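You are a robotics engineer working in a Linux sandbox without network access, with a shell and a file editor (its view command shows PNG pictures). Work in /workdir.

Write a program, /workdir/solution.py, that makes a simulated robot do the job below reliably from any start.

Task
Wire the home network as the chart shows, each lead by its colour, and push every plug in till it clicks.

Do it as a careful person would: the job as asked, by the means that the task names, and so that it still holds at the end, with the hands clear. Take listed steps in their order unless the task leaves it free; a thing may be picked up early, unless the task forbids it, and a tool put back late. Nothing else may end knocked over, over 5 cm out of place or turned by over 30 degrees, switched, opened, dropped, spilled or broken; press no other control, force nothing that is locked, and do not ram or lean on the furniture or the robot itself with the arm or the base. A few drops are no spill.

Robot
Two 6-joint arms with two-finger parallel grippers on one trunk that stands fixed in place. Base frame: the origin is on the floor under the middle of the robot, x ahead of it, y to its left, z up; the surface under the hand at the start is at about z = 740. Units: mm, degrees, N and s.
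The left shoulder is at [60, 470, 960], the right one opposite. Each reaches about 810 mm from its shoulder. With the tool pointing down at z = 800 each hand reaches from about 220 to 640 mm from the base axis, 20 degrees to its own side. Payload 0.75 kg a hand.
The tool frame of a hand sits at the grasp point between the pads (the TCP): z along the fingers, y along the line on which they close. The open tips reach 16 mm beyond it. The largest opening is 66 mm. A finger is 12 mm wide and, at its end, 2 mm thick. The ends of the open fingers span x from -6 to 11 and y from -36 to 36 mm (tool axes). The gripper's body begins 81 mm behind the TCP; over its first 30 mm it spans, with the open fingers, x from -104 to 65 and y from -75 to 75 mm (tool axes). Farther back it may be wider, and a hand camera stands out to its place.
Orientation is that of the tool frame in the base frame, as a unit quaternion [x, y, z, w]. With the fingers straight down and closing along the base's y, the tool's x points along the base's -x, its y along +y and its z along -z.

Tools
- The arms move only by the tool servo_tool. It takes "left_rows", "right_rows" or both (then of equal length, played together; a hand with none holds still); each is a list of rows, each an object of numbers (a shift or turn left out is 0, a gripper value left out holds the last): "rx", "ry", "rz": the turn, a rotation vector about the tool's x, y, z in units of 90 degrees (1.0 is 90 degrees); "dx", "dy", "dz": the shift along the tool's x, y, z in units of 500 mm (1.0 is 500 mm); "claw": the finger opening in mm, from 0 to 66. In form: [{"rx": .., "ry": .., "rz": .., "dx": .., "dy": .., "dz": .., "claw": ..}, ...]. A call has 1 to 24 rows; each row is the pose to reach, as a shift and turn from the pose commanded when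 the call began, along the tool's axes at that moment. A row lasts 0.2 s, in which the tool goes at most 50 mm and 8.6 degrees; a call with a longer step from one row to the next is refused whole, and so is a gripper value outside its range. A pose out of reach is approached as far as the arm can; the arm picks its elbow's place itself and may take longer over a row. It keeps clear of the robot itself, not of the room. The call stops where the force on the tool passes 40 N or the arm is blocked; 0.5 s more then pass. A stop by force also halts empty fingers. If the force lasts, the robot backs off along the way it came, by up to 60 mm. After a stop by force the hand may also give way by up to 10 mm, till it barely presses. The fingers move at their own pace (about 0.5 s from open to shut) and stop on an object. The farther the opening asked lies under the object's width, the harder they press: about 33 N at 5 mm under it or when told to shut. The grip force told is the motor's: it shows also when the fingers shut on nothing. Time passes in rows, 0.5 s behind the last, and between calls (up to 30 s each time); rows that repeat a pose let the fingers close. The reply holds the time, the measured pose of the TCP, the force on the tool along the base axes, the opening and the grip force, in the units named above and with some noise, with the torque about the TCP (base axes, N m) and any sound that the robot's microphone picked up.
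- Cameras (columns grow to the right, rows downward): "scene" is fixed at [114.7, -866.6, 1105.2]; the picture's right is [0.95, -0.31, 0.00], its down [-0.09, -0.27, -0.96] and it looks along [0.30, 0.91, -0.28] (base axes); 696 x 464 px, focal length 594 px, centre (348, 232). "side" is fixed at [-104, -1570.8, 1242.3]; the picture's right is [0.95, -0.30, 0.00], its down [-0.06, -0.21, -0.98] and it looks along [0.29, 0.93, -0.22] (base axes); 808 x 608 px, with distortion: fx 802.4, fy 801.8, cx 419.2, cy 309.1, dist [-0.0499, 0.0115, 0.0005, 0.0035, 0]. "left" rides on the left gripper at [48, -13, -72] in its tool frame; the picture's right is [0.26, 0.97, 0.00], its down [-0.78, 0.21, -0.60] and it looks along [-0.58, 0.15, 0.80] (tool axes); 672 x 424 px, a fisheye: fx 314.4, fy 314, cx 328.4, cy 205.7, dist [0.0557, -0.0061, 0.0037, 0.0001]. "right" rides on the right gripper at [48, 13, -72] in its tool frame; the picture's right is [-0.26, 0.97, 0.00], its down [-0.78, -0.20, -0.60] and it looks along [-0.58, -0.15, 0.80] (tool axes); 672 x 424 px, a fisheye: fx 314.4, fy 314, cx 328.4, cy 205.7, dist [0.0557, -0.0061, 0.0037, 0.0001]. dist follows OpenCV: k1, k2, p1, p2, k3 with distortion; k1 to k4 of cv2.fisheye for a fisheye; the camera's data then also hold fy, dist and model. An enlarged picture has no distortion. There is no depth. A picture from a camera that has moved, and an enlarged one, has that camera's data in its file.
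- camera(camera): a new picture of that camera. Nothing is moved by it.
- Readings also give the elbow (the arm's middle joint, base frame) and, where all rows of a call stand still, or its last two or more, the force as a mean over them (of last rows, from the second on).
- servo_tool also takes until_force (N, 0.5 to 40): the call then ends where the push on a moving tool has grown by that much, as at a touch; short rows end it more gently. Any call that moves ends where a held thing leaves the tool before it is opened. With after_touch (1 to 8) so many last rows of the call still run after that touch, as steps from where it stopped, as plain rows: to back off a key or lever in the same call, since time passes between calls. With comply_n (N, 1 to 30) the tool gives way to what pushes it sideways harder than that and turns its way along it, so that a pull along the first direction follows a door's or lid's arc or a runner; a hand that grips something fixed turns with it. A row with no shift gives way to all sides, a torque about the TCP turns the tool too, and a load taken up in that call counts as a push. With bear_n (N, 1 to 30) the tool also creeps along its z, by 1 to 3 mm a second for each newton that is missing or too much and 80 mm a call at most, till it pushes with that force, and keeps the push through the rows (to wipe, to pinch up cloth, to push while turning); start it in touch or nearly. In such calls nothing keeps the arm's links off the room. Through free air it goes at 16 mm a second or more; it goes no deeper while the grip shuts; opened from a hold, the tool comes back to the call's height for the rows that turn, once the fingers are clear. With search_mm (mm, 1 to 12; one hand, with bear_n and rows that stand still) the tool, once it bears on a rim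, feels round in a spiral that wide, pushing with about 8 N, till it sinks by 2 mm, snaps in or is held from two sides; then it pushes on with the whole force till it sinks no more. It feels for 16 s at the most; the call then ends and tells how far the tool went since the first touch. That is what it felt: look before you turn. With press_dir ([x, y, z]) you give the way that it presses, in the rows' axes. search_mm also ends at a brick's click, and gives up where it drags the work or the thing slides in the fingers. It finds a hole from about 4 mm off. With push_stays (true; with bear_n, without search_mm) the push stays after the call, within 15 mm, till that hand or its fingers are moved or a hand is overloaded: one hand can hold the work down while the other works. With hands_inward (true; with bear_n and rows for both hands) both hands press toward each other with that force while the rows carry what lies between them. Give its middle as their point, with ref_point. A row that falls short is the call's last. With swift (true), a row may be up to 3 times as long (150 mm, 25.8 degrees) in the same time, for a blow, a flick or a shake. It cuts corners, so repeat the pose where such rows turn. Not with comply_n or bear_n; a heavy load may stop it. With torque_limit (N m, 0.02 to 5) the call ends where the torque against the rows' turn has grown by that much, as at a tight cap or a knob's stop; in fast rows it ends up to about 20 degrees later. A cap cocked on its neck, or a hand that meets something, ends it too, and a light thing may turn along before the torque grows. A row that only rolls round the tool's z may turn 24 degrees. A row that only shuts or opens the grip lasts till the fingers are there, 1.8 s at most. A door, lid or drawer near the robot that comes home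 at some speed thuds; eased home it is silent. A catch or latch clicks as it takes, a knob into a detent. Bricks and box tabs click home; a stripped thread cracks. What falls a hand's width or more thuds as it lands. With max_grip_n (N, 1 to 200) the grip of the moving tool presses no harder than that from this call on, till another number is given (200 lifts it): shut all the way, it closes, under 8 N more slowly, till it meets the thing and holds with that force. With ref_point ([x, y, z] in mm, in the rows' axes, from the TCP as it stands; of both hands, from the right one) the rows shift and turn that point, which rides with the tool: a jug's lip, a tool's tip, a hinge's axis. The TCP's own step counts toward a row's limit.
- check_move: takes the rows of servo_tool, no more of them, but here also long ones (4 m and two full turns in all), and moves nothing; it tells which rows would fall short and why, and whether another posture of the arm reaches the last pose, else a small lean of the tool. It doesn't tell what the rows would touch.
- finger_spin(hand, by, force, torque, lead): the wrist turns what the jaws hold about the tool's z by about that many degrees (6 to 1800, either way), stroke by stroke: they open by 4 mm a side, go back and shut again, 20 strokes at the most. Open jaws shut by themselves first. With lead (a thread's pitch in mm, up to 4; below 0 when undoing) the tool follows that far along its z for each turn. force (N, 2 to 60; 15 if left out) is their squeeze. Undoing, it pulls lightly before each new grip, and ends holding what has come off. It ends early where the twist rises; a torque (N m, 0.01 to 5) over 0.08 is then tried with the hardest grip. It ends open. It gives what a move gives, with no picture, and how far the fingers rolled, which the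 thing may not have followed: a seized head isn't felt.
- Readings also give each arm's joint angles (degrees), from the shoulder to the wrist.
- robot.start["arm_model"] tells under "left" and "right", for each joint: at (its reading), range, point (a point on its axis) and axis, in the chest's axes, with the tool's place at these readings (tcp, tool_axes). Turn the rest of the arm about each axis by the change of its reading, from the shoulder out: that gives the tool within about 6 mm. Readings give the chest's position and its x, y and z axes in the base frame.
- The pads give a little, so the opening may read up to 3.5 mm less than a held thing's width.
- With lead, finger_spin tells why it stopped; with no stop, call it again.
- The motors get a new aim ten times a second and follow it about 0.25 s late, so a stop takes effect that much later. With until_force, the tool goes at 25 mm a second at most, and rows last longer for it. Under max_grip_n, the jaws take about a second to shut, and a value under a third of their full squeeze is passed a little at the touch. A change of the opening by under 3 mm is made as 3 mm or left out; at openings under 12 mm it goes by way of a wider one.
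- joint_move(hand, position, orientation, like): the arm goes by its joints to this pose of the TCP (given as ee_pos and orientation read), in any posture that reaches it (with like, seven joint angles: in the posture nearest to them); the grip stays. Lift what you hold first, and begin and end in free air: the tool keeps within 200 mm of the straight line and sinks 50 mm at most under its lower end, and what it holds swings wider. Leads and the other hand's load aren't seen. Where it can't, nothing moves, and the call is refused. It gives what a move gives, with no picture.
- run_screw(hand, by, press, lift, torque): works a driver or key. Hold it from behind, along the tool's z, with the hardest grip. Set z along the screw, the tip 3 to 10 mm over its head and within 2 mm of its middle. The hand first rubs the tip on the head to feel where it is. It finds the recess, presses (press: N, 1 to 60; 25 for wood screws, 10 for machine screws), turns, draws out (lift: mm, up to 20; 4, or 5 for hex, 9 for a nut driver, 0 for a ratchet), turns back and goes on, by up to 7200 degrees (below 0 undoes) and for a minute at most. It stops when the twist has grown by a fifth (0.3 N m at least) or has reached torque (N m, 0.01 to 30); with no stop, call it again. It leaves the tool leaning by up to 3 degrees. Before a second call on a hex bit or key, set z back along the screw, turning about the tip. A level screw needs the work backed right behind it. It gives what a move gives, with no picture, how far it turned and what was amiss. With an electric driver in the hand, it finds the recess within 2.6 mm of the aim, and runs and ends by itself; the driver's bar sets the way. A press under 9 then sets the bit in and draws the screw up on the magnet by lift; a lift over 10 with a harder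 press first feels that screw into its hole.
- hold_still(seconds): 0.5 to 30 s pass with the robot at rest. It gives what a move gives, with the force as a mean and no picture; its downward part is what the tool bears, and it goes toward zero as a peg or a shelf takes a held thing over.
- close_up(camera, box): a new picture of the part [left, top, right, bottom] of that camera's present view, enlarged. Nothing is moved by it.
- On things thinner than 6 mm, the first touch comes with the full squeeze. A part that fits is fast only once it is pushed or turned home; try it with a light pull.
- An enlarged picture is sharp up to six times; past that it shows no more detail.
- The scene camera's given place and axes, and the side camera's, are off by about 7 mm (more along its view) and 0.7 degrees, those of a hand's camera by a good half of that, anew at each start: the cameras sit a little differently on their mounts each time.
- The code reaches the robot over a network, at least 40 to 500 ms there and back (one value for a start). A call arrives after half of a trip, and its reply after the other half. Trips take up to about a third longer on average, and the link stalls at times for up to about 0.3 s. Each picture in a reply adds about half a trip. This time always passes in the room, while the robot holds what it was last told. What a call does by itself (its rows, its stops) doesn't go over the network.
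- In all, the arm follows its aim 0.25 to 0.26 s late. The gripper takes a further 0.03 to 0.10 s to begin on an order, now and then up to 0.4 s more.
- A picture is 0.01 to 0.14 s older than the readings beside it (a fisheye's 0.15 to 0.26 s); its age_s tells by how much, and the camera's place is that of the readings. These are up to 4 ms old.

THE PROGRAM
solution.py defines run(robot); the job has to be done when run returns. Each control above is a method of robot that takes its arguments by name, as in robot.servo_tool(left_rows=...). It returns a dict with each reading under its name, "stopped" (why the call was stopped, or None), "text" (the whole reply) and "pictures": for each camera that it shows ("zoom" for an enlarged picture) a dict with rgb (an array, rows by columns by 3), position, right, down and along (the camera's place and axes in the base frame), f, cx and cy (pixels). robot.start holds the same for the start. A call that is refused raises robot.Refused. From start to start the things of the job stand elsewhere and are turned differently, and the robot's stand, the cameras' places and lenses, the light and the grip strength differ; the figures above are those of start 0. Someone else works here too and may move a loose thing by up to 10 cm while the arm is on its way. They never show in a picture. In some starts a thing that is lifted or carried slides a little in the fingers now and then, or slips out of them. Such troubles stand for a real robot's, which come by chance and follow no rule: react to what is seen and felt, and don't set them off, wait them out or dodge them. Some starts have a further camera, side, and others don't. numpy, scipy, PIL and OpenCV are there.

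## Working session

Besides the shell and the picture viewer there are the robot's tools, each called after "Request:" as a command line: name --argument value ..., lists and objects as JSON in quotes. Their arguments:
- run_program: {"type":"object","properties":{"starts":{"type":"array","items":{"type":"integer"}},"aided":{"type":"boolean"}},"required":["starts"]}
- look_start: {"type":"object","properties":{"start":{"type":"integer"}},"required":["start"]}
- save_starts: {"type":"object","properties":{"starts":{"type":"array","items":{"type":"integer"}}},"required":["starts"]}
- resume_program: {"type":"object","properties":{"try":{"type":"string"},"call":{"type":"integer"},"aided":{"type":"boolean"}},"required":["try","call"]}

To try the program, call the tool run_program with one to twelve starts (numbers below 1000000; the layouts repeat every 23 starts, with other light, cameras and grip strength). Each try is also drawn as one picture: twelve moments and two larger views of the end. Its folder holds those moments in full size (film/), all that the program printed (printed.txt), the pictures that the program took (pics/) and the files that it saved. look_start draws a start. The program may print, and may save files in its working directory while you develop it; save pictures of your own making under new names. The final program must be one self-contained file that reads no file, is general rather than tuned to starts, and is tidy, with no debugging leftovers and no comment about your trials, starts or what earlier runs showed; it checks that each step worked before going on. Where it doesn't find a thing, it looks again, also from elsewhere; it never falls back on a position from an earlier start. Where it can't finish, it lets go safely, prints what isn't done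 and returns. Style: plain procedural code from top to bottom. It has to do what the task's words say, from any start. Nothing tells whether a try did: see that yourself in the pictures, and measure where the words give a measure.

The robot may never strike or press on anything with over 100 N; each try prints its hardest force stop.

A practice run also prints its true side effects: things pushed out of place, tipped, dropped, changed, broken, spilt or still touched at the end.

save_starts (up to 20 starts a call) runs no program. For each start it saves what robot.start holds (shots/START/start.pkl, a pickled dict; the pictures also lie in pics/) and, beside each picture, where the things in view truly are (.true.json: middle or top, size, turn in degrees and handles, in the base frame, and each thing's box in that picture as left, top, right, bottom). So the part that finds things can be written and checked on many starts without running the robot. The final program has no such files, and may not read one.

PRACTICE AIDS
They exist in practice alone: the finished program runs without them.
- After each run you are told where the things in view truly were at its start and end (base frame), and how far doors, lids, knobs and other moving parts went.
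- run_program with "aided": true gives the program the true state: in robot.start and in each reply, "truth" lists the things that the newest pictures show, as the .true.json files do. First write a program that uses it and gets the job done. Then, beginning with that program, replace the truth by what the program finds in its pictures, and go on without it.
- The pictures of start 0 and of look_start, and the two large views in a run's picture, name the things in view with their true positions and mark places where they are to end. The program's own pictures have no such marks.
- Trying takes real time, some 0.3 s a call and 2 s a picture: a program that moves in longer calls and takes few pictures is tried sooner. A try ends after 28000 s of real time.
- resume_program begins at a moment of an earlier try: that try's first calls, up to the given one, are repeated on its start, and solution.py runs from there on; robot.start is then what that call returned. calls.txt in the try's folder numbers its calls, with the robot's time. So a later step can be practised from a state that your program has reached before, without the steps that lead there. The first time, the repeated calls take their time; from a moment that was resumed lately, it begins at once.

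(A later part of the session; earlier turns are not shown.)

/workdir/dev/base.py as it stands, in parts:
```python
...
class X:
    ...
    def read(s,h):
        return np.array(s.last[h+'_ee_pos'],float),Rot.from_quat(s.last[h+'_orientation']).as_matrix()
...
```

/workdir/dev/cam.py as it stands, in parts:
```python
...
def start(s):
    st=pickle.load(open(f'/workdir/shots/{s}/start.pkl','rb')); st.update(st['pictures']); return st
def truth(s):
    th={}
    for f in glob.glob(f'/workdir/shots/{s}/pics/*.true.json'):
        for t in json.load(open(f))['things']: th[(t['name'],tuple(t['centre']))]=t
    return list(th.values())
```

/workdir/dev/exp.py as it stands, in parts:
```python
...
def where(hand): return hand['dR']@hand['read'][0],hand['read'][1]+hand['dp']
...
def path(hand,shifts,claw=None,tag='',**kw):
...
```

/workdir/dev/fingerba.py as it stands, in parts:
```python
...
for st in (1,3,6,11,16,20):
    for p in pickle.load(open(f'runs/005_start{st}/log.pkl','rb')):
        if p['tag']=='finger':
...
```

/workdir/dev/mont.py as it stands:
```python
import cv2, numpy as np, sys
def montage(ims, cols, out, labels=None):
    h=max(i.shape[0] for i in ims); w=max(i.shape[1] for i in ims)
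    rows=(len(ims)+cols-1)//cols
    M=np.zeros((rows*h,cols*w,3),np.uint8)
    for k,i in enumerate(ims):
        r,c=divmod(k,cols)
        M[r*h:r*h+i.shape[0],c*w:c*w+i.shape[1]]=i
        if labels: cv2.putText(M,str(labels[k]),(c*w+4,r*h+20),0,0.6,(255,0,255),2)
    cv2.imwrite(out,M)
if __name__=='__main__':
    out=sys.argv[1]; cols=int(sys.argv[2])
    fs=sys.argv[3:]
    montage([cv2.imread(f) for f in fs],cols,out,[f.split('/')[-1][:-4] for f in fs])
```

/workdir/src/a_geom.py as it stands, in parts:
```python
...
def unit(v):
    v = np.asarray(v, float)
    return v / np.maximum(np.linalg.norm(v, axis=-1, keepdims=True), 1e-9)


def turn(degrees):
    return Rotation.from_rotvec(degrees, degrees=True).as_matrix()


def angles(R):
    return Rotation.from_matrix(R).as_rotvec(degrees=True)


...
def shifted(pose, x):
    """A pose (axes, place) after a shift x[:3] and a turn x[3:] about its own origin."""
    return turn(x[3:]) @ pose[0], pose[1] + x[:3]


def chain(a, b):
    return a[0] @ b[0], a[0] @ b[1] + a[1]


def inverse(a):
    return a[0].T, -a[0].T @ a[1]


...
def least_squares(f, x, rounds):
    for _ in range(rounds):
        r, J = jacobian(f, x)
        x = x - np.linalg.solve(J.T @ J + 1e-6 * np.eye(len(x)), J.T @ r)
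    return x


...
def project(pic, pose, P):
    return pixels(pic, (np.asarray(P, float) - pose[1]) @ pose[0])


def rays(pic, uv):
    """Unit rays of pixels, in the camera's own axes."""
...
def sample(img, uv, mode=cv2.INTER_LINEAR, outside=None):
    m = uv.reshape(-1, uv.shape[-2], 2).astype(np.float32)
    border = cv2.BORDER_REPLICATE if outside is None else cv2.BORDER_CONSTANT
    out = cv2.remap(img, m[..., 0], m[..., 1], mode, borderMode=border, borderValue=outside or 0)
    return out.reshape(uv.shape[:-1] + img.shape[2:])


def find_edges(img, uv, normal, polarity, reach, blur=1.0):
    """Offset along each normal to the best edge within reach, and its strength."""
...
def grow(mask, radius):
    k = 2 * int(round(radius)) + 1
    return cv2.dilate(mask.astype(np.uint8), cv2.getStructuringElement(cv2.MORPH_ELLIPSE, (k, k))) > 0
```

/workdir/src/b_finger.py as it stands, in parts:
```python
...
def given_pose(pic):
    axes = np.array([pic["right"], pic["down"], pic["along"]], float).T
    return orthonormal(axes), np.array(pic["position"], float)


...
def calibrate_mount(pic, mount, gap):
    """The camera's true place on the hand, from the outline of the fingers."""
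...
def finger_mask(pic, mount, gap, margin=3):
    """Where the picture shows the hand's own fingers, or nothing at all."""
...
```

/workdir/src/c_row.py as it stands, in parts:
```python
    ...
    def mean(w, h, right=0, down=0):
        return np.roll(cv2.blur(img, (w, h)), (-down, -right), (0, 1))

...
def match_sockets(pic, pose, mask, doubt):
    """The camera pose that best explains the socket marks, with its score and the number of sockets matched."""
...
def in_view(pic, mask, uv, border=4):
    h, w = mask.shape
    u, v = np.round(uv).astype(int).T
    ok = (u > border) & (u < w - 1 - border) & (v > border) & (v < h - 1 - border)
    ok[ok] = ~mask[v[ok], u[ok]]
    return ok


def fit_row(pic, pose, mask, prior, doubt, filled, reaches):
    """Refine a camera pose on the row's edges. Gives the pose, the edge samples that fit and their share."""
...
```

View /workdir/viz/a.png

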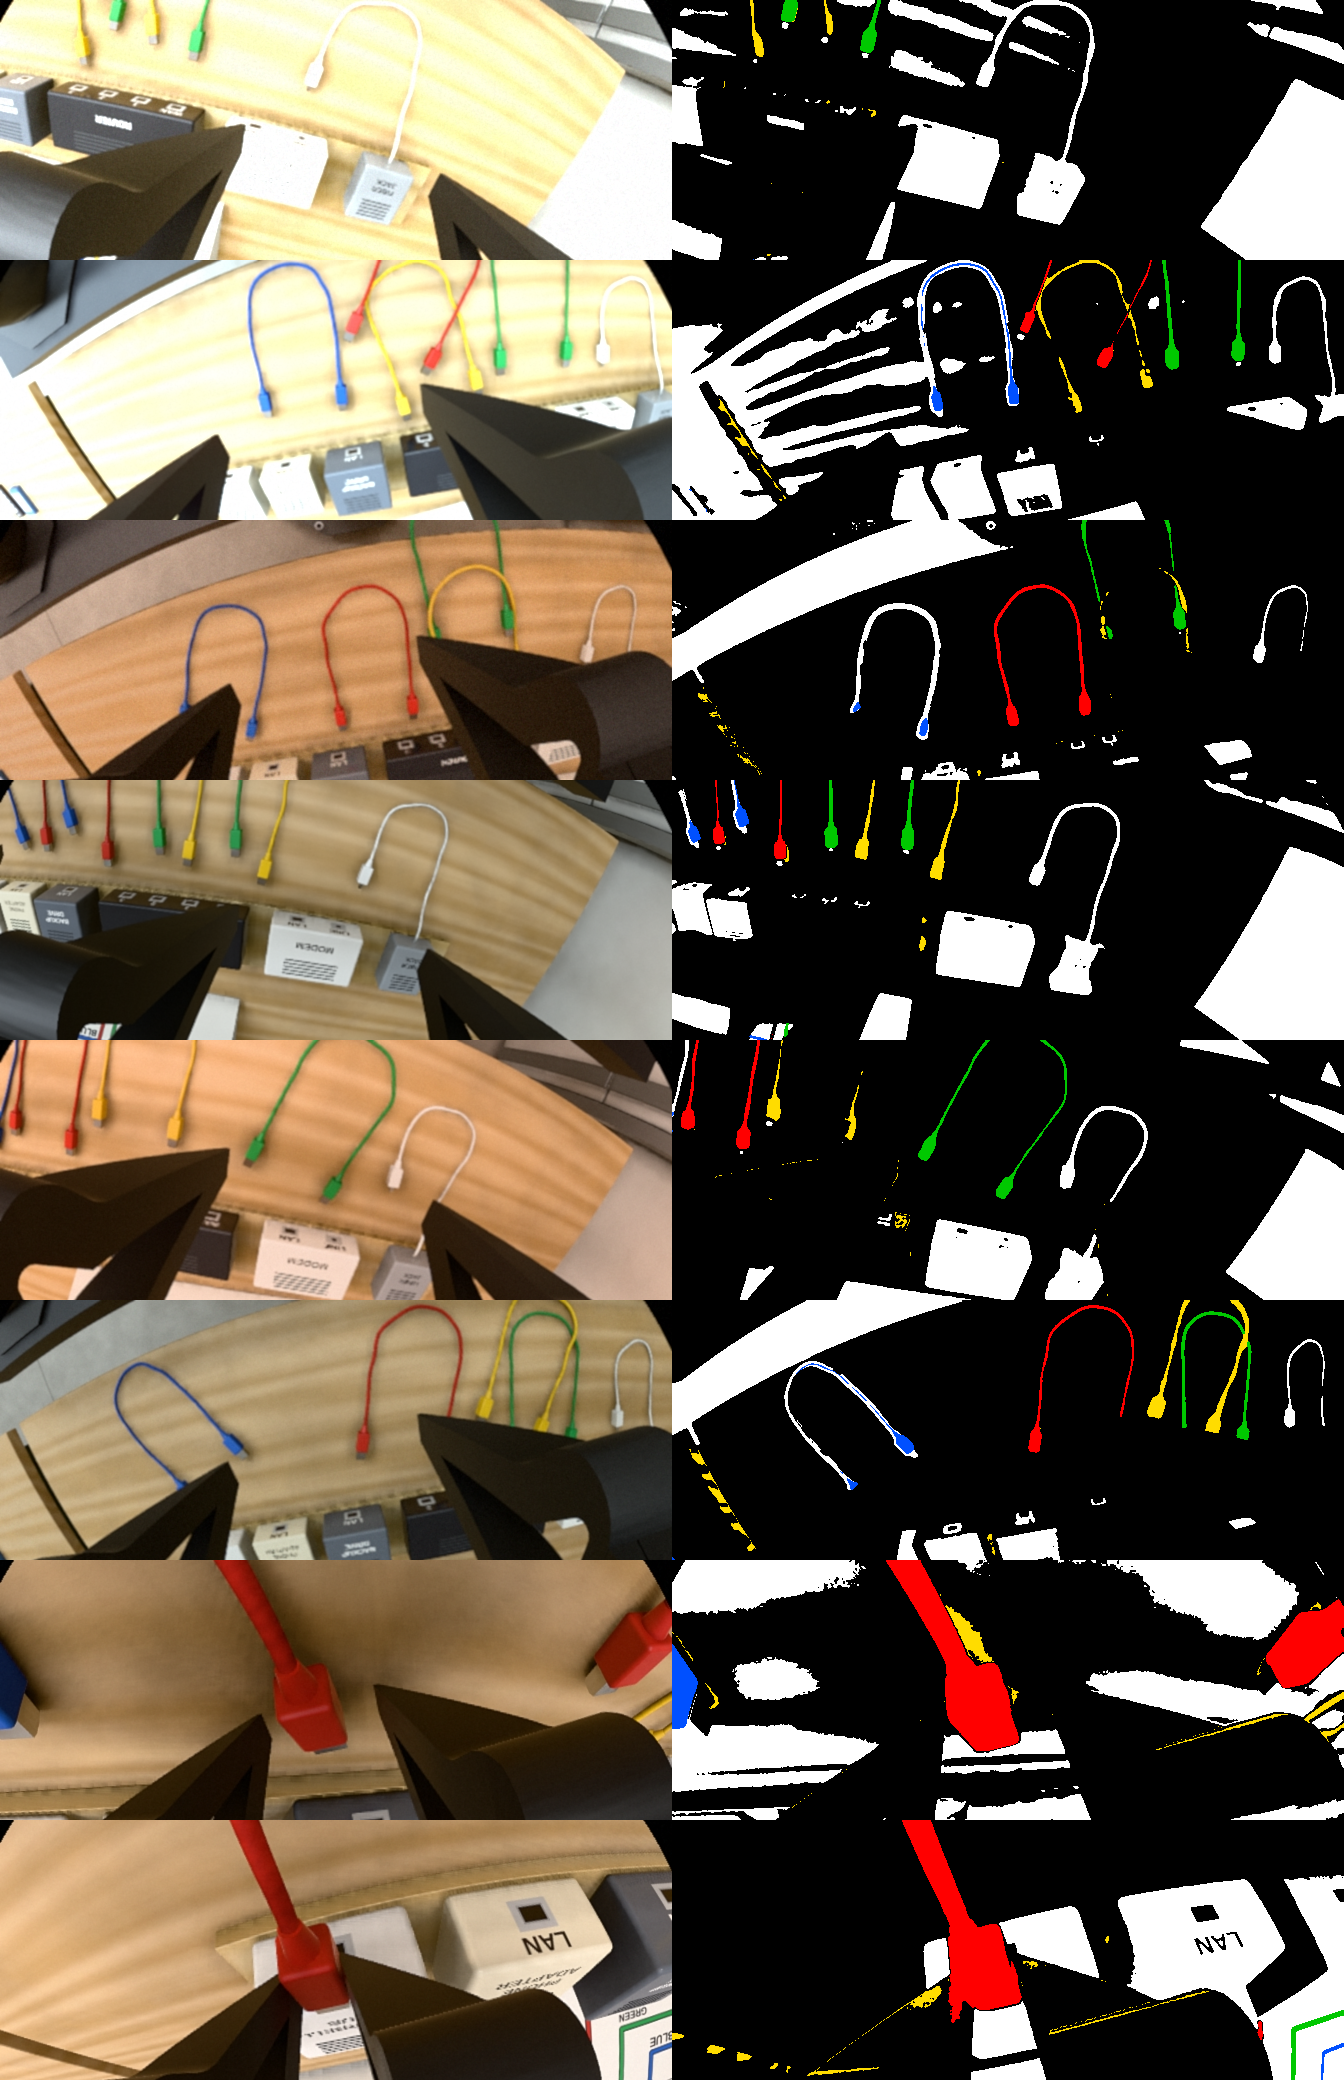

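```bash
cd /workdir && cat > src/d_colour.py <<'E'
COLOURS = ["white", "yellow", "blue", "green", "red"]


def lead_strengths(rgb, table):
    """For each lead colour a picture that is near 0 on the table and near 1 on that lead."""
    img = rgb.astype(np.float32)
    wood = img[table & (img[..., 0] > img[..., 1]) & (img[..., 1] > 1.08 * img[..., 2])]
    if len(wood) < 500:
        wood = img[table] if table.any() else img.reshape(-1, 3)
    wood = np.median(wood[wood[:, 1] >= np.median(wood[:, 1])], axis=0) + 1
    r, g, b = np.moveaxis(img / wood, 2, 0)
    headroom = float(np.clip((255 / wood[2] - 1) / 0.9, 0.22, 1))
    gain = 1 / max(headroom, 0.6)
    return {"white": np.minimum(b - r, 2.5 * (r - 0.42 * b)) / (0.55 * headroom),
            "yellow": (np.minimum(r, g) - b) * gain / 0.8,
            "blue": np.minimum(b - 1.6 * r, 1.6 * (b - g)) * gain / 1.1 + 0.15,
            "green": np.minimum(g - r, 2.0 * (g - b)) * gain / 0.65,
            "red": (r - np.maximum(g, b)) * gain / 0.7}


E
cat > /tmp/a.py <<'E'
import sys; sys.path.insert(0,'dev')
from cam import start,pickle; from mont import *
exec(open('src/d_colour.py').read())
PAL=np.array([[255,255,255],[0,220,255],[255,80,0],[0,200,0],[0,0,255]],float)
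ims=[]
P=[start(s)[h] for s,h in ((34,'left'),(30,'right'),(22,'right'),(12,'left'),(29,'left'),(14,'right'))]
L=pickle.load(open('runs/006_start0/log.pkl','rb'))['pics']; P+=[L[3],L[10]]
for p in P:
    im=p['rgb']; t=np.zeros(im.shape[:2],bool); t[20:130,100:570]=1
    S=lead_strengths(cv2.GaussianBlur(im,(0,0),.7),t); S=np.array([S[c] for c in COLOURS]); m=S.max(0)
    ims+=[im[:200,:,::-1],(PAL[S.argmax(0)]*np.where(m>.4,1,np.clip(m,0,1)*.7)[...,None]).astype(np.uint8)[:200]]
montage(ims,2,'viz/a.png')
E
python3 /tmp/a.py
```

```text
(no output)
```

View /workdir/viz/a.png

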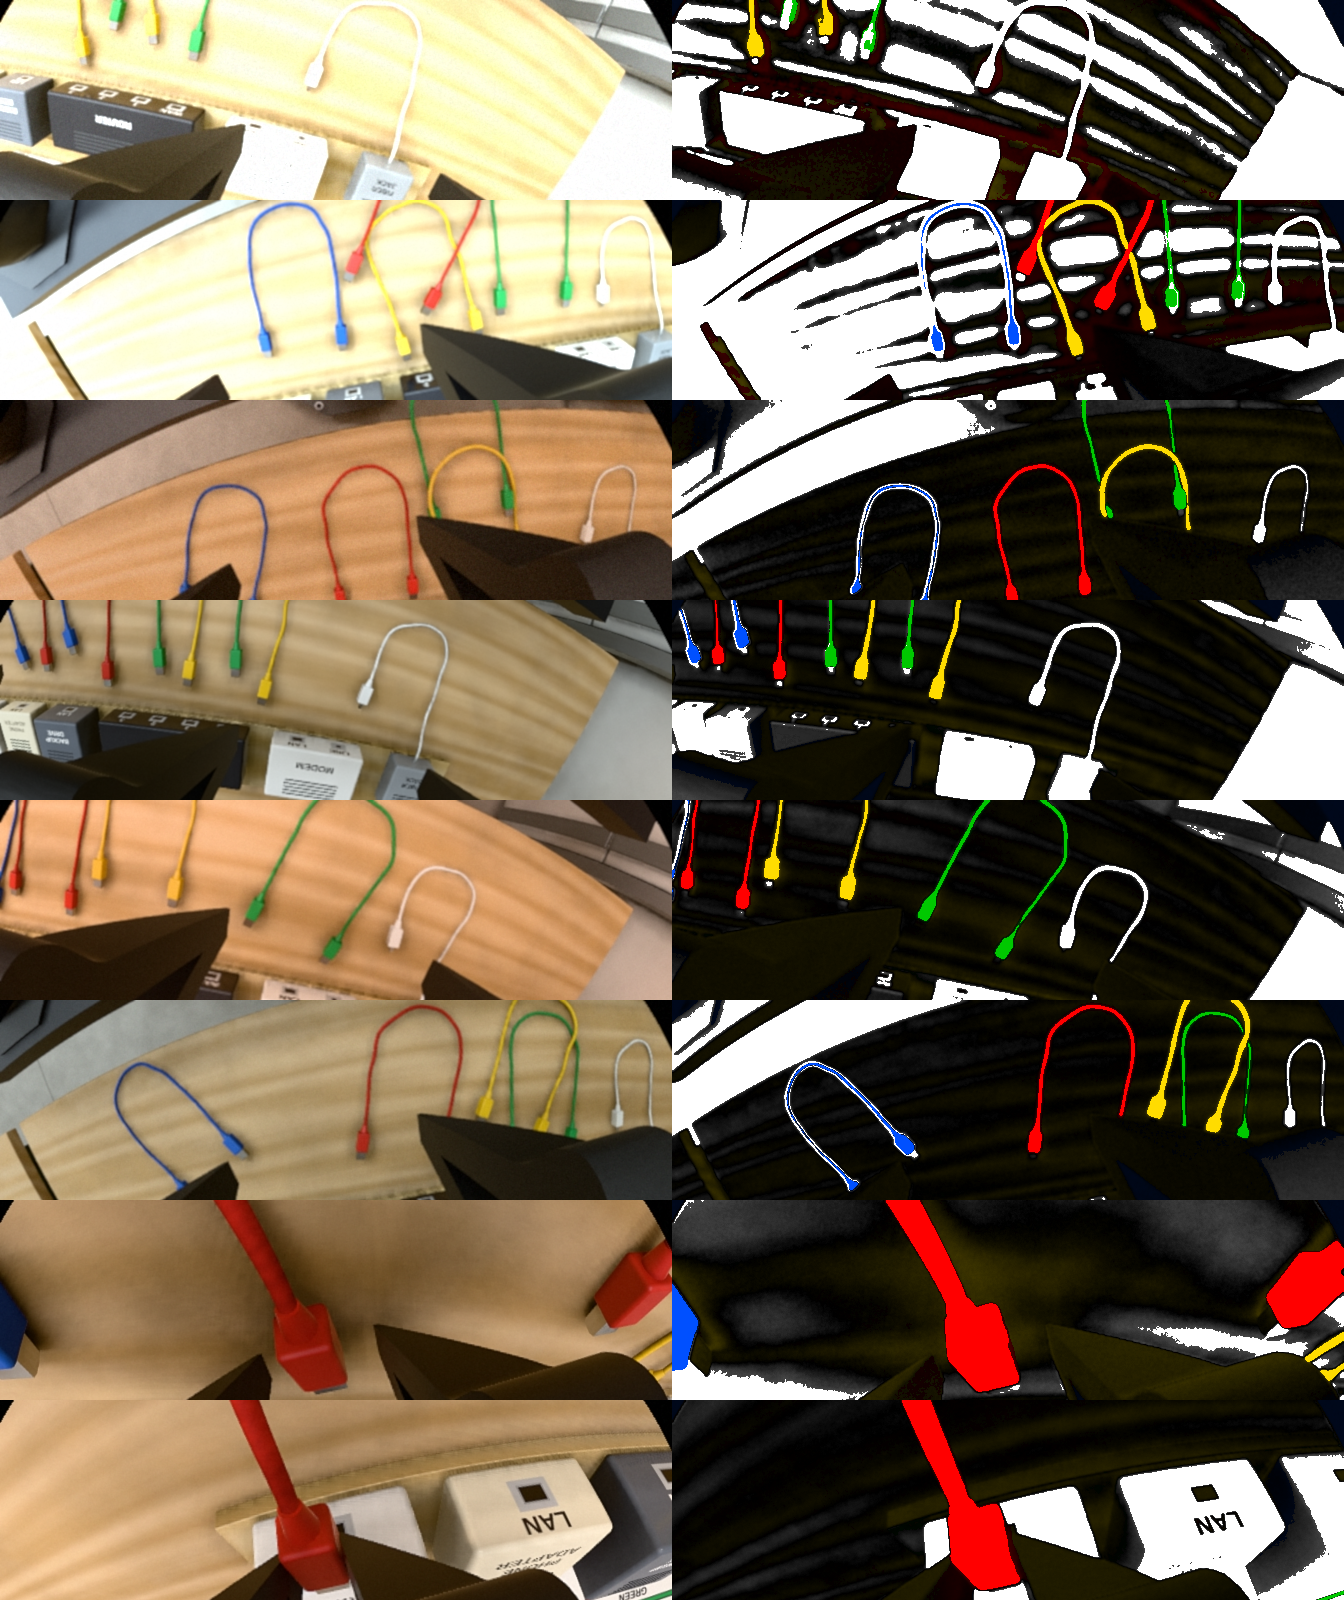

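```bash
cd /workdir && cat > src/e_plug.py <<'E'
# A plug in its own frame: x toward the nose, z up.
BODY_BACK, BODY_FRONT, BODY_HALF, BODY_ROUNDING = -13.0, 12.0, 7.5, 1.5
BOOT_END, BOOT_RADII = -24.0, (4.6, 3.0)
NOSE_TIP = 24.5


def plug_outline(eye):
    """Samples on the outline of body and boot as seen from eye: place, direction and outward normal."""
    r = BODY_ROUNDING
    half = np.array([(BODY_FRONT - BODY_BACK) / 2, BODY_HALF, BODY_HALF]) - r
    middle = X * (BODY_FRONT + BODY_BACK) / 2
    out = []
    for t, a, b in ((X, Y, Z), (Y, Z, X), (Z, X, Y)):
        length = half @ t - 0.5
        for u, v in ((a, b), (-a, b), (a, -b), (-a, -b)):
            centre = middle + half * (u + v)
            n = unit(np.cross(t, centre - eye))
            n *= np.sign(n @ (u + v))
            if min(n @ u, n @ v) > -0.03:
                s = np.linspace(-length, length, int(length) + 1)[:, None]
                out.append(np.c_[centre + r * n + s * t, np.tile(np.r_[t, n], (len(s), 1))])
    slope = (BOOT_RADII[0] - BOOT_RADII[1]) / (BODY_BACK - BOOT_END)
    lean = slope * (eye[0] - BODY_BACK + BOOT_RADII[0] / slope) / np.hypot(eye[1], eye[2])
    if abs(lean) < 0.95:
        for side in (-1, 1):
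            phi = np.arctan2(eye[2], eye[1]) + side * np.arccos(lean)
            n = np.array([0, np.cos(phi), np.sin(phi)])
            P = np.linspace(X * BODY_BACK + BOOT_RADII[0] * n, X * BOOT_END + BOOT_RADII[1] * n, 9)[1:-1]
            out.append(np.c_[P, np.tile(np.r_[unit(P[0] - P[-1]), unit(n - slope * X)], (len(P), 1))])
    E = np.vstack(out)
    E = E[~meets_plug(eye, E[:, :3] + 0.8 * E[:, 6:])]
    return E[:, :3], E[:, 3:6], E[:, 6:]


def meets_plug(eye, P):
    """Whether the sight lines from eye through the points P meet the body, the boot or the lead's first bit."""
    d = P - eye
    d[abs(d) < 1e-6] = 1e-6
    half = BODY_HALF - 0.4 * BODY_ROUNDING
    a, b = ([BODY_BACK + 0.5, -half, -half] - eye) / d, ([BODY_FRONT - 0.5, half, half] - eye) / d
    hit = np.minimum(a, b).max(1) < np.maximum(a, b).min(1)
    x = np.linspace(BODY_BACK, BOOT_END - 20, 32)
    radius = np.interp(x, [BOOT_END - 1, BOOT_END, BODY_BACK], [2.5, BOOT_RADII[1], BOOT_RADII[0]])
    across = np.linalg.norm(np.cross((x[:, None] * X - eye)[None], unit(d)[:, None]), axis=2)
    return hit | (across < radius).any(1)


def fit_plug(views, colour, plug, prior, doubt, reaches):
    """Refine a plug's pose on its outline in the views. Gives the pose and the share of the outline that fits.

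    The doubt about the prior is given along and about the prior's own axes, the reaches in mm.
    """
    share = 0.0
    for reach in reaches:
        samples = []
        for view in views:
            pic, camera = view["pic"], view["camera"]
            local = chain(inverse(plug), camera)
            P, T, N = plug_outline(local[1])
            uv = project(pic, local, P)
            t = unit(project(pic, local, P + 0.2 * T) - uv)
            n = np.c_[t[:, 1], -t[:, 0]]
            scale = ((project(pic, local, P + 0.2 * N) - uv) * n).sum(1) / 0.2
            n *= np.sign(scale)[:, None]
            scale = float(np.median(abs(scale)))
            ok = in_view(pic, view["mask"], uv)
            if ok.sum() < 8:
                continue
            P, uv, n = P[ok], uv[ok], n[ok]
            blur = max(0.8, 0.25 * scale)
            offset, strength = find_edges(view["lead"][colour], uv, n, -1, max(reach * scale, 1.5), blur)
            strength = np.clip((strength * np.hypot(blur, 1.2) - 0.04) / 0.08, 0, 1)
            samples.append((pic, camera, P, n, uv + n * offset[:, None], strength, scale))
        if not samples:
            return plug, 0.0
        spread = np.concatenate([np.full(len(s[2]), max(reach / 5, 0.15, 0.3 / s[6])) for s in samples])
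        strength = np.concatenate([s[5] for s in samples])

        def miss(x):
            back = inverse(shifted(plug, x))
            return np.concatenate([((project(pic, chain(back, camera), P) - found) * n).sum(1) / scale
                                   for pic, camera, P, n, found, _, scale in samples]) / spread

        def stray(x):
            R, p = chain(inverse(prior), shifted(plug, x))
            return np.r_[p, angles(R)] / doubt

        x = np.zeros(6)
        for _ in range(3):
            w = 0.5 * strength / np.sqrt(1 + miss(x) ** 2)
            x = least_squares(lambda x: np.r_[miss(x) * w, stray(x)], x, 1)
        share = float((strength * (abs(miss(x)) < 2)).mean())
        plug = shifted(plug, x)
    return plug, share


def plug_score(view, colour, plug, shifts):
    """How well the plug, moved by each of the shifts, explains the lead's colour in the view."""
    R, p = plug
    P, _, N = plug_outline(R.T @ (view["camera"][1] - p))
    boot = np.linspace(X * (BODY_BACK - 4), X * (BOOT_END - 8), 6)
    nose = np.array([[x, y, 4.0] for x in (NOSE_TIP - 2, NOSE_TIP + 3) for y in (-3, 0, 3)])
    points = np.vstack([P - 1.6 * N, P + 1.6 * N, boot, nose]) @ R.T + p
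    uv = project(view["pic"], view["camera"], points[None] + shifts[:, None])
    value = sample(view["presence"][colour], uv, outside=0.4)
    k = len(P)
    return (value[:, :k].mean(1) - value[:, k:2 * k].mean(1)
            + 0.25 * (value[:, 2 * k:-len(nose)].mean(1) - value[:, -len(nose):].mean(1)))


def make_view(pic, camera, mask, table):
    """A picture with its camera's pose and the lead colours found in it."""
    lead = lead_strengths(pic["rgb"], table & ~mask)
    zoom = pic["f"] / 314
    soft = {c: cv2.GaussianBlur(lead[c], (0, 0), 0.7 * zoom ** 0.5) for c in COLOURS}
    coloured = {c: soft[c] > 0.35 for c in COLOURS[1:]}
    soft["white"][grow(coloured["blue"] | coloured["green"], 2 * zoom ** 0.5)] = 0
    presence = {}
    for c in COLOURS:
        unknown = mask | np.any([m for k, m in coloured.items() if k != c], axis=0)
        presence[c] = np.where(unknown, np.float32(0.4), np.clip((soft[c] - 0.15) / 0.5, 0, 1))
    return {"pic": pic, "camera": camera, "mask": mask, "lead": lead, "soft": soft, "presence": presence}


def table_pixels(pic, camera):
    """The pixels that look onto the table in front of the row."""
    h, w = pic["rgb"].shape[:2]
    d = rays(pic, np.stack(np.meshgrid(np.arange(0, w, 4.0), np.arange(0, h, 4.0)), -1)) @ camera[0].T
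    P = camera[1] - d * (camera[1][2] / np.minimum(d[..., 2:], -1e-3))
    on = (P[..., 0] > -235) & (P[..., 0] < -15) & (abs(P[..., 1]) < 600)
    return cv2.resize(on.astype(np.uint8), (w, h), interpolation=cv2.INTER_NEAREST) > 0


def find_plugs(view, colour):
    """The plugs of a colour that lie on the table in this view, best first: pose and score."""
    pic, camera = view["pic"], view["camera"]
    x, y = np.arange(-330.0, -14.0), np.round(camera[1][1]) + np.arange(-400.0, 400.0)
    grid = np.stack(np.broadcast_arrays(x[:, None], y[None], BODY_HALF), -1)
    uv = project(pic, camera, grid)
    top = sample(np.where(view["mask"], 0, np.clip(view["soft"][colour], 0, 0.7) / 0.7), uv, outside=0)
    top[np.linalg.norm(grid - camera[1], axis=2) > min(2.6 * camera[1][2], 420) + 40] = 0
    blob = cv2.GaussianBlur(top, (0, 0), 4.5)
    thick = blob - 0.7 * cv2.GaussianBlur(top, (0, 0), 14)
    i, j = np.nonzero((thick == cv2.dilate(thick, np.ones((13, 13), np.uint8))) & (blob > 0.45) & (thick > 0.25))
    shifts = np.array([[a, b, 0] for a in np.arange(-7.5, 8, 1.5) for b in np.arange(-7.5, 8, 1.5)])
    found = []
    for k in np.argsort(-thick[i, j])[:6]:
        best = (-1, None)
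        for yaw in range(0, 360, 10):
            plug = (turn(Z * yaw), grid[i[k], j[k]])
            score = plug_score(view, colour, plug, shifts)
            if score.max() > best[0]:
                best = (score.max(), (plug[0], plug[1] + shifts[score.argmax()]))
        plug, share = fit_plug([view], colour, best[1], best[1], np.array([5, 5, 0.7, 2, 2, 15]), (2.5, 1.5, 1.0))
        found.append({"colour": colour, "pose": plug, "share": share,
                      "score": float(plug_score(view, colour, plug, np.zeros((1, 3)))[0])})
    found.sort(key=lambda f: -f["score"])
    return [f for k, f in enumerate(found)
            if all(np.linalg.norm(f["pose"][1] - g["pose"][1]) > 12 for g in found[:k])]


E
cat > dev/tlib.py <<'E'
import sys,time,pickle,glob; sys.path.insert(0,'/workdir/dev')
from cam import start,truth
from mont import montage
for f in sorted(glob.glob('/workdir/src/[a-e]_*.py')): exec(open(f).read())
np.set_printoptions(precision=2,suppress=True,linewidth=200)
def rd(r,h): return Rotation.from_quat(r[h+'_orientation']).as_matrix(),np.array(r[h+'_ee_pos'],float)
def org(st):
    c=max([t for t in truth(st) if t['name']=='white lead'][0]['corners'],key=lambda c:c[0]); return np.array([c[0]-2,c[1]-360,740.])
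def yaw_of(R): return np.degrees(np.arctan2(R[1,0],R[0,0]))
def draw(im,pic,camera,plug,col=(255,0,255)):
    local=chain(inverse(plug),camera); P,T,N=plug_outline(local[1])
    for u in project(pic,local,np.vstack([P,[[NOSE_TIP,-5.8,4],[NOSE_TIP,5.8,4]]])): cv2.circle(im,tuple((u*8).astype(int)),8,col,-1,cv2.LINE_AA,3)
E
cat > /tmp/a.py <<'E'
exec(open('/workdir/dev/tlib.py').read())
good=[];bad=[];miss=0
for st in (1,3,6,11,16,20):
    L=pickle.load(open(f'runs/005_start{st}/log.pkl','rb')); s0=start(st); O=org(st)
    M={h:calibrate_mount(s0[h],chain(inverse(rd(s0,h)),given_pose(s0[h])),66) for h in('left','right')}
    T=[t for t in truth(st) if 'plug' in t['name']]
    for i in (4,5,17,18,12):
        p=L[i]; h=p['cam']; r=rd(p['read'],h); pose=chain((r[0],r[1]-O),M[h]); m=finger_mask(p,M[h],66); D=np.array([10,10,10,3,3,3.])
        c,s,n=match_sockets(p,pose,m,D); f,hits,share=fit_row(p,c,m,pose,D,[],(5,4,3,2,2))
        t0=time.time(); v=make_view(p,f,m,table_pixels(p,f))
        for col in COLOURS:
            for q in find_plugs(v,col):
                R,c=q['pose']; t=min([t for t in T if t['name'].startswith(col)],key=lambda t:np.linalg.norm(t['centre']-O-c))
                e=c-(t['centre']-O); ey=(yaw_of(R)-t['yaw']-90+180)%360-180
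                (good if np.linalg.norm(e)<10 and abs(ey)<20 else bad).append([st,i,COLOURS.index(col),q['score'],q['share'],*e,ey,np.linalg.norm(c-f[1])])
    print(st,time.time()-t0)
good=np.array(good);bad=np.array(bad)
print(len(good),len(bad)); print(np.percentile(good[:,3:],[0,5,25,50,75,95,100],axis=0)); print(bad[np.argsort(-bad[:,3])][:14]); print(good[np.argsort(good[:,3])][:8])
E
python3 /tmp/a.py
```

```text
1 0.5015420913696289
3 0.524707555770874
6 0.7927203178405762
11 0.40312719345092773
16 1.517958164215088
20 0.8343021869659424
178 241
[[  0.48   0.13  -2.84  -3.55  -0.94 -10.06 116.19]
 [  0.67   0.59  -1.19  -1.27  -0.58  -2.44 191.29]
 [  1.02   0.76  -0.58  -0.32   0.2   -0.78 275.4 ]
 [  1.11   0.87  -0.25   0.23   0.29   0.16 301.33]
 [  1.17   0.95   0.1    0.65   0.37   1.13 346.68]
 [  1.22   1.     1.53   1.52   0.52   2.73 414.86]
 [  1.24   1.     6.76   3.67   0.59  18.79 444.33]]
[[   1.     12.      4.      1.03    0.65  -14.22   14.39   -0.15   -4.35  145.81]
 [   6.     12.      2.      0.8     0.41    9.72   -3.78    0.43    6.33  202.34]
 [   1.     12.      2.      0.7     0.39  -19.25   23.33    0.44   -6.02  150.05]
 [   6.      5.      3.      0.69    0.36    1.05    1.29    0.36   39.67  448.1 ]
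 [   6.      5.      4.      0.64    0.16  -54.73    6.58    0.51 -173.2   240.51]
 [  20.     17.      1.      0.64    0.23  -75.07   10.55    0.43  -10.66  252.76]
 [  16.     12.      1.      0.63    0.43  -13.2    -2.61    0.43  162.39  159.64]
 [   1.     17.      1.      0.63    0.17  -65.25   26.34    0.47  165.56  277.33]
 [   6.     12.      1.      0.63    0.37   12.8     6.94    0.47   59.02  232.01]
 [   3.      4.      0.      0.62    0.63 -202.1  -674.86    0.53   83.32  307.12]
 [  20.     12.      1.      0.6     0.56   11.04    5.9     0.52   60.49  274.86]
 [  11.     12.      1.      0.6     0.34  -13.74  -23.09    0.64 -140.74  277.34]
 [   1.     17.      1.      0.59    0.42  -90.03   24.9     0.48   -2.83  264.95]
 [  11.     18.      1.      0.59    0.18  -60.04   -8.      0.49  167.9   237.5 ]]
[[ 11.     4.     4.     0.48   1.    -0.64  -1.01  -0.54  -2.14 362.05]
 [ 16.    17.     1.     0.48   0.97   0.6   -0.94   0.53   8.93 444.33]
 [ 16.    12.     1.     0.49   0.13   1.17  -3.41   0.35 -10.06 171.54]
 [ 16.    18.     1.     0.52   0.74  -0.67   0.44   0.38  -2.6  258.94]
 [  3.    18.     1.     0.53   0.95  -0.48   1.12   0.39  -4.34 256.37]
 [ 11.    17.     4.     0.55   0.75  -0.51   0.81  -0.59  -1.76 274.49]
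 [ 16.    18.     4.     0.58   0.85  -0.88   0.58   0.38   0.01 350.78]
 [ 20.    18.     3.     0.63   1.    -0.36   1.04  -0.56   1.08 244.48]]
```

```bash
cd /workdir && cat > /tmp/a.py <<'E'
exec(open('/workdir/dev/tlib.py').read())
O=org(0); data=[]
for run,idx in (('008_start0',(2,4,6,9)),('006_start0',(5,9))):
    L=pickle.load(open(f'runs/{run}/log.pkl','rb'))['pics']
    for i in idx:
        p=L[i]; cam=chain(p['tool'],p['mount']); m=finger_mask(p,p['mount'],p['gap']+(1.2 if p['gap']<20 else 0),1)
        v=make_view(p,cam,m,table_pixels(p,cam))
        t=min([t for t in p['truth'] if t['name']=='red plug'],key=lambda t:np.linalg.norm(t['centre']-O-p['tool'][1]))
        pl=(turn(Z*(t['yaw']+90)),np.array(t['centre'])-O+.0)
        f,s=fit_plug([v],'red',pl,pl,np.array([5,5,5,5,5,5.]),(2.5,1.5,1,.6,.6)); data.append([v,f])
        print(i,s,f[1]-pl[1],angles(pl[0].T@f[0]),chain(inverse(p['tool']),f)[1])
def resid(v,f,found=None):
    local=chain(inverse(f),v['camera']); P,T,N=plug_outline(local[1]); pic=v['pic']
    uv=project(pic,local,P); t=unit(project(pic,local,P+.2*T)-uv); n=np.c_[t[:,1],-t[:,0]]; sc=((project(pic,local,P+.2*N)-uv)*n).sum(1)/.2; n*=np.sign(sc)[:,None]
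    off,st=find_edges(v['lead']['red'],uv,n,-1,6,1.5); ok=in_view(pic,v['mask'],uv)&(st>.03)
    return (off/abs(sc))[ok]
def cost():
    c=[]
    for d in data:
        f,s=fit_plug([d[0]],'red',d[1],d[1],np.array([5,5,5,5,5,5.]),(.6,.6)); c.append(resid(d[0],f))
    return np.mean(np.log1p((np.concatenate(c)/.1)**2))
par=np.array([BODY_BACK,BODY_ROUNDING,*BOOT_RADII])
def setp(p):
    global BODY_BACK,BODY_ROUNDING,BOOT_RADII
    BODY_BACK,BODY_ROUNDING,BOOT_RADII=p[0],p[1],(p[2],p[3])
best=cost(); print(best)
for step in (.6,.3,.3,.15,.1):
    for k in range(4):
        for sg in(1,-1):
            while True:
                q=par.copy(); q[k]+=sg*step*(1 if k<2 else .4); setp(q); c=cost()
                if c<best: best,par=c,q
                else: break
    setp(par); print(par,best)
ims=[]
for v,f in data:
    f,s=fit_plug([v],'red',f,f,np.array([5,5,5,5,5,5.]),(.6,.6)); print(s,f[1],angles(f[0]),chain(inverse(v['pic']['tool']),f)[1])
    im=v['pic']['rgb'][:,:,::-1].copy(); im[v['mask']]//=2; draw(im,v['pic'],v['camera'],f,(0,255,0)); ims.append(im[150:620,110:560])
montage(ims,3,'viz/a.png')
E
python3 /tmp/a.py
```

```text
2 0.9622641509433962 [ 0.17  0.21 -0.56] [-0.91 -1.34  0.34] [-3.47 -5.18 61.3 ]
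4 0.8983192506007818 [ 0.64 -0.14 -0.93] [-3.35 -2.89 -0.31] [ 5.52  0.92 20.04]
6 1.0 [ 0.01  0.31 -1.1 ] [-0.76 -1.71  0.67] [ 4.95  0.06 11.77]
9 1.0 [-0.12  0.17 -0.78] [-0.4  -1.29  1.  ] [ 4.94  0.04 11.83]
5 0.5716958239014311 [ 2.25  0.35 -1.13] [-0.46  0.42 -3.59] [ 5.91 -1.5  12.79]
9 0.8148148148148148 [ 0.78  0.5  -0.25] [ 0.08 -0.78  0.62] [ 7.12 -0.14 11.26]
0.6607108753205057
[-13.6    1.5    4.84   3.  ] 0.6258620110560403
[-13.9    1.8    4.72   3.  ] 0.5348417755063172
[-14.2    2.1    4.72   3.  ] 0.5202034748411162
[-14.2    1.95   4.72   3.  ] 0.5087461473416912
[-14.2    1.95   4.72   3.  ] 0.5087461473416912
1.0 [ -80.84 -227.44    5.74] [ 0.28 -0.42 27.18] [-4.26 -5.33 62.28]
0.9117647058823529 [ -80.61 -227.87    5.75] [-2.57 -3.72 26.57] [ 4.85  0.82 20.58]
1.0 [ -81.09 -227.38    6.59] [ 0.18 -0.41 27.14] [ 4.14 -0.07 12.36]
1.0 [ -34.24 -384.94   32.96] [0.46 0.15 0.48] [ 4.17 -0.07 12.35]
0.7355803522141049 [ -79.42 -228.59    7.05] [-0.45  1.59 22.31] [ 5.54 -1.59 12.84]
0.8518518518518519 [ -58.75 -383.53   81.86] [ 0.53  0.23 -0.14] [ 6.67 -0.16 11.44]
```

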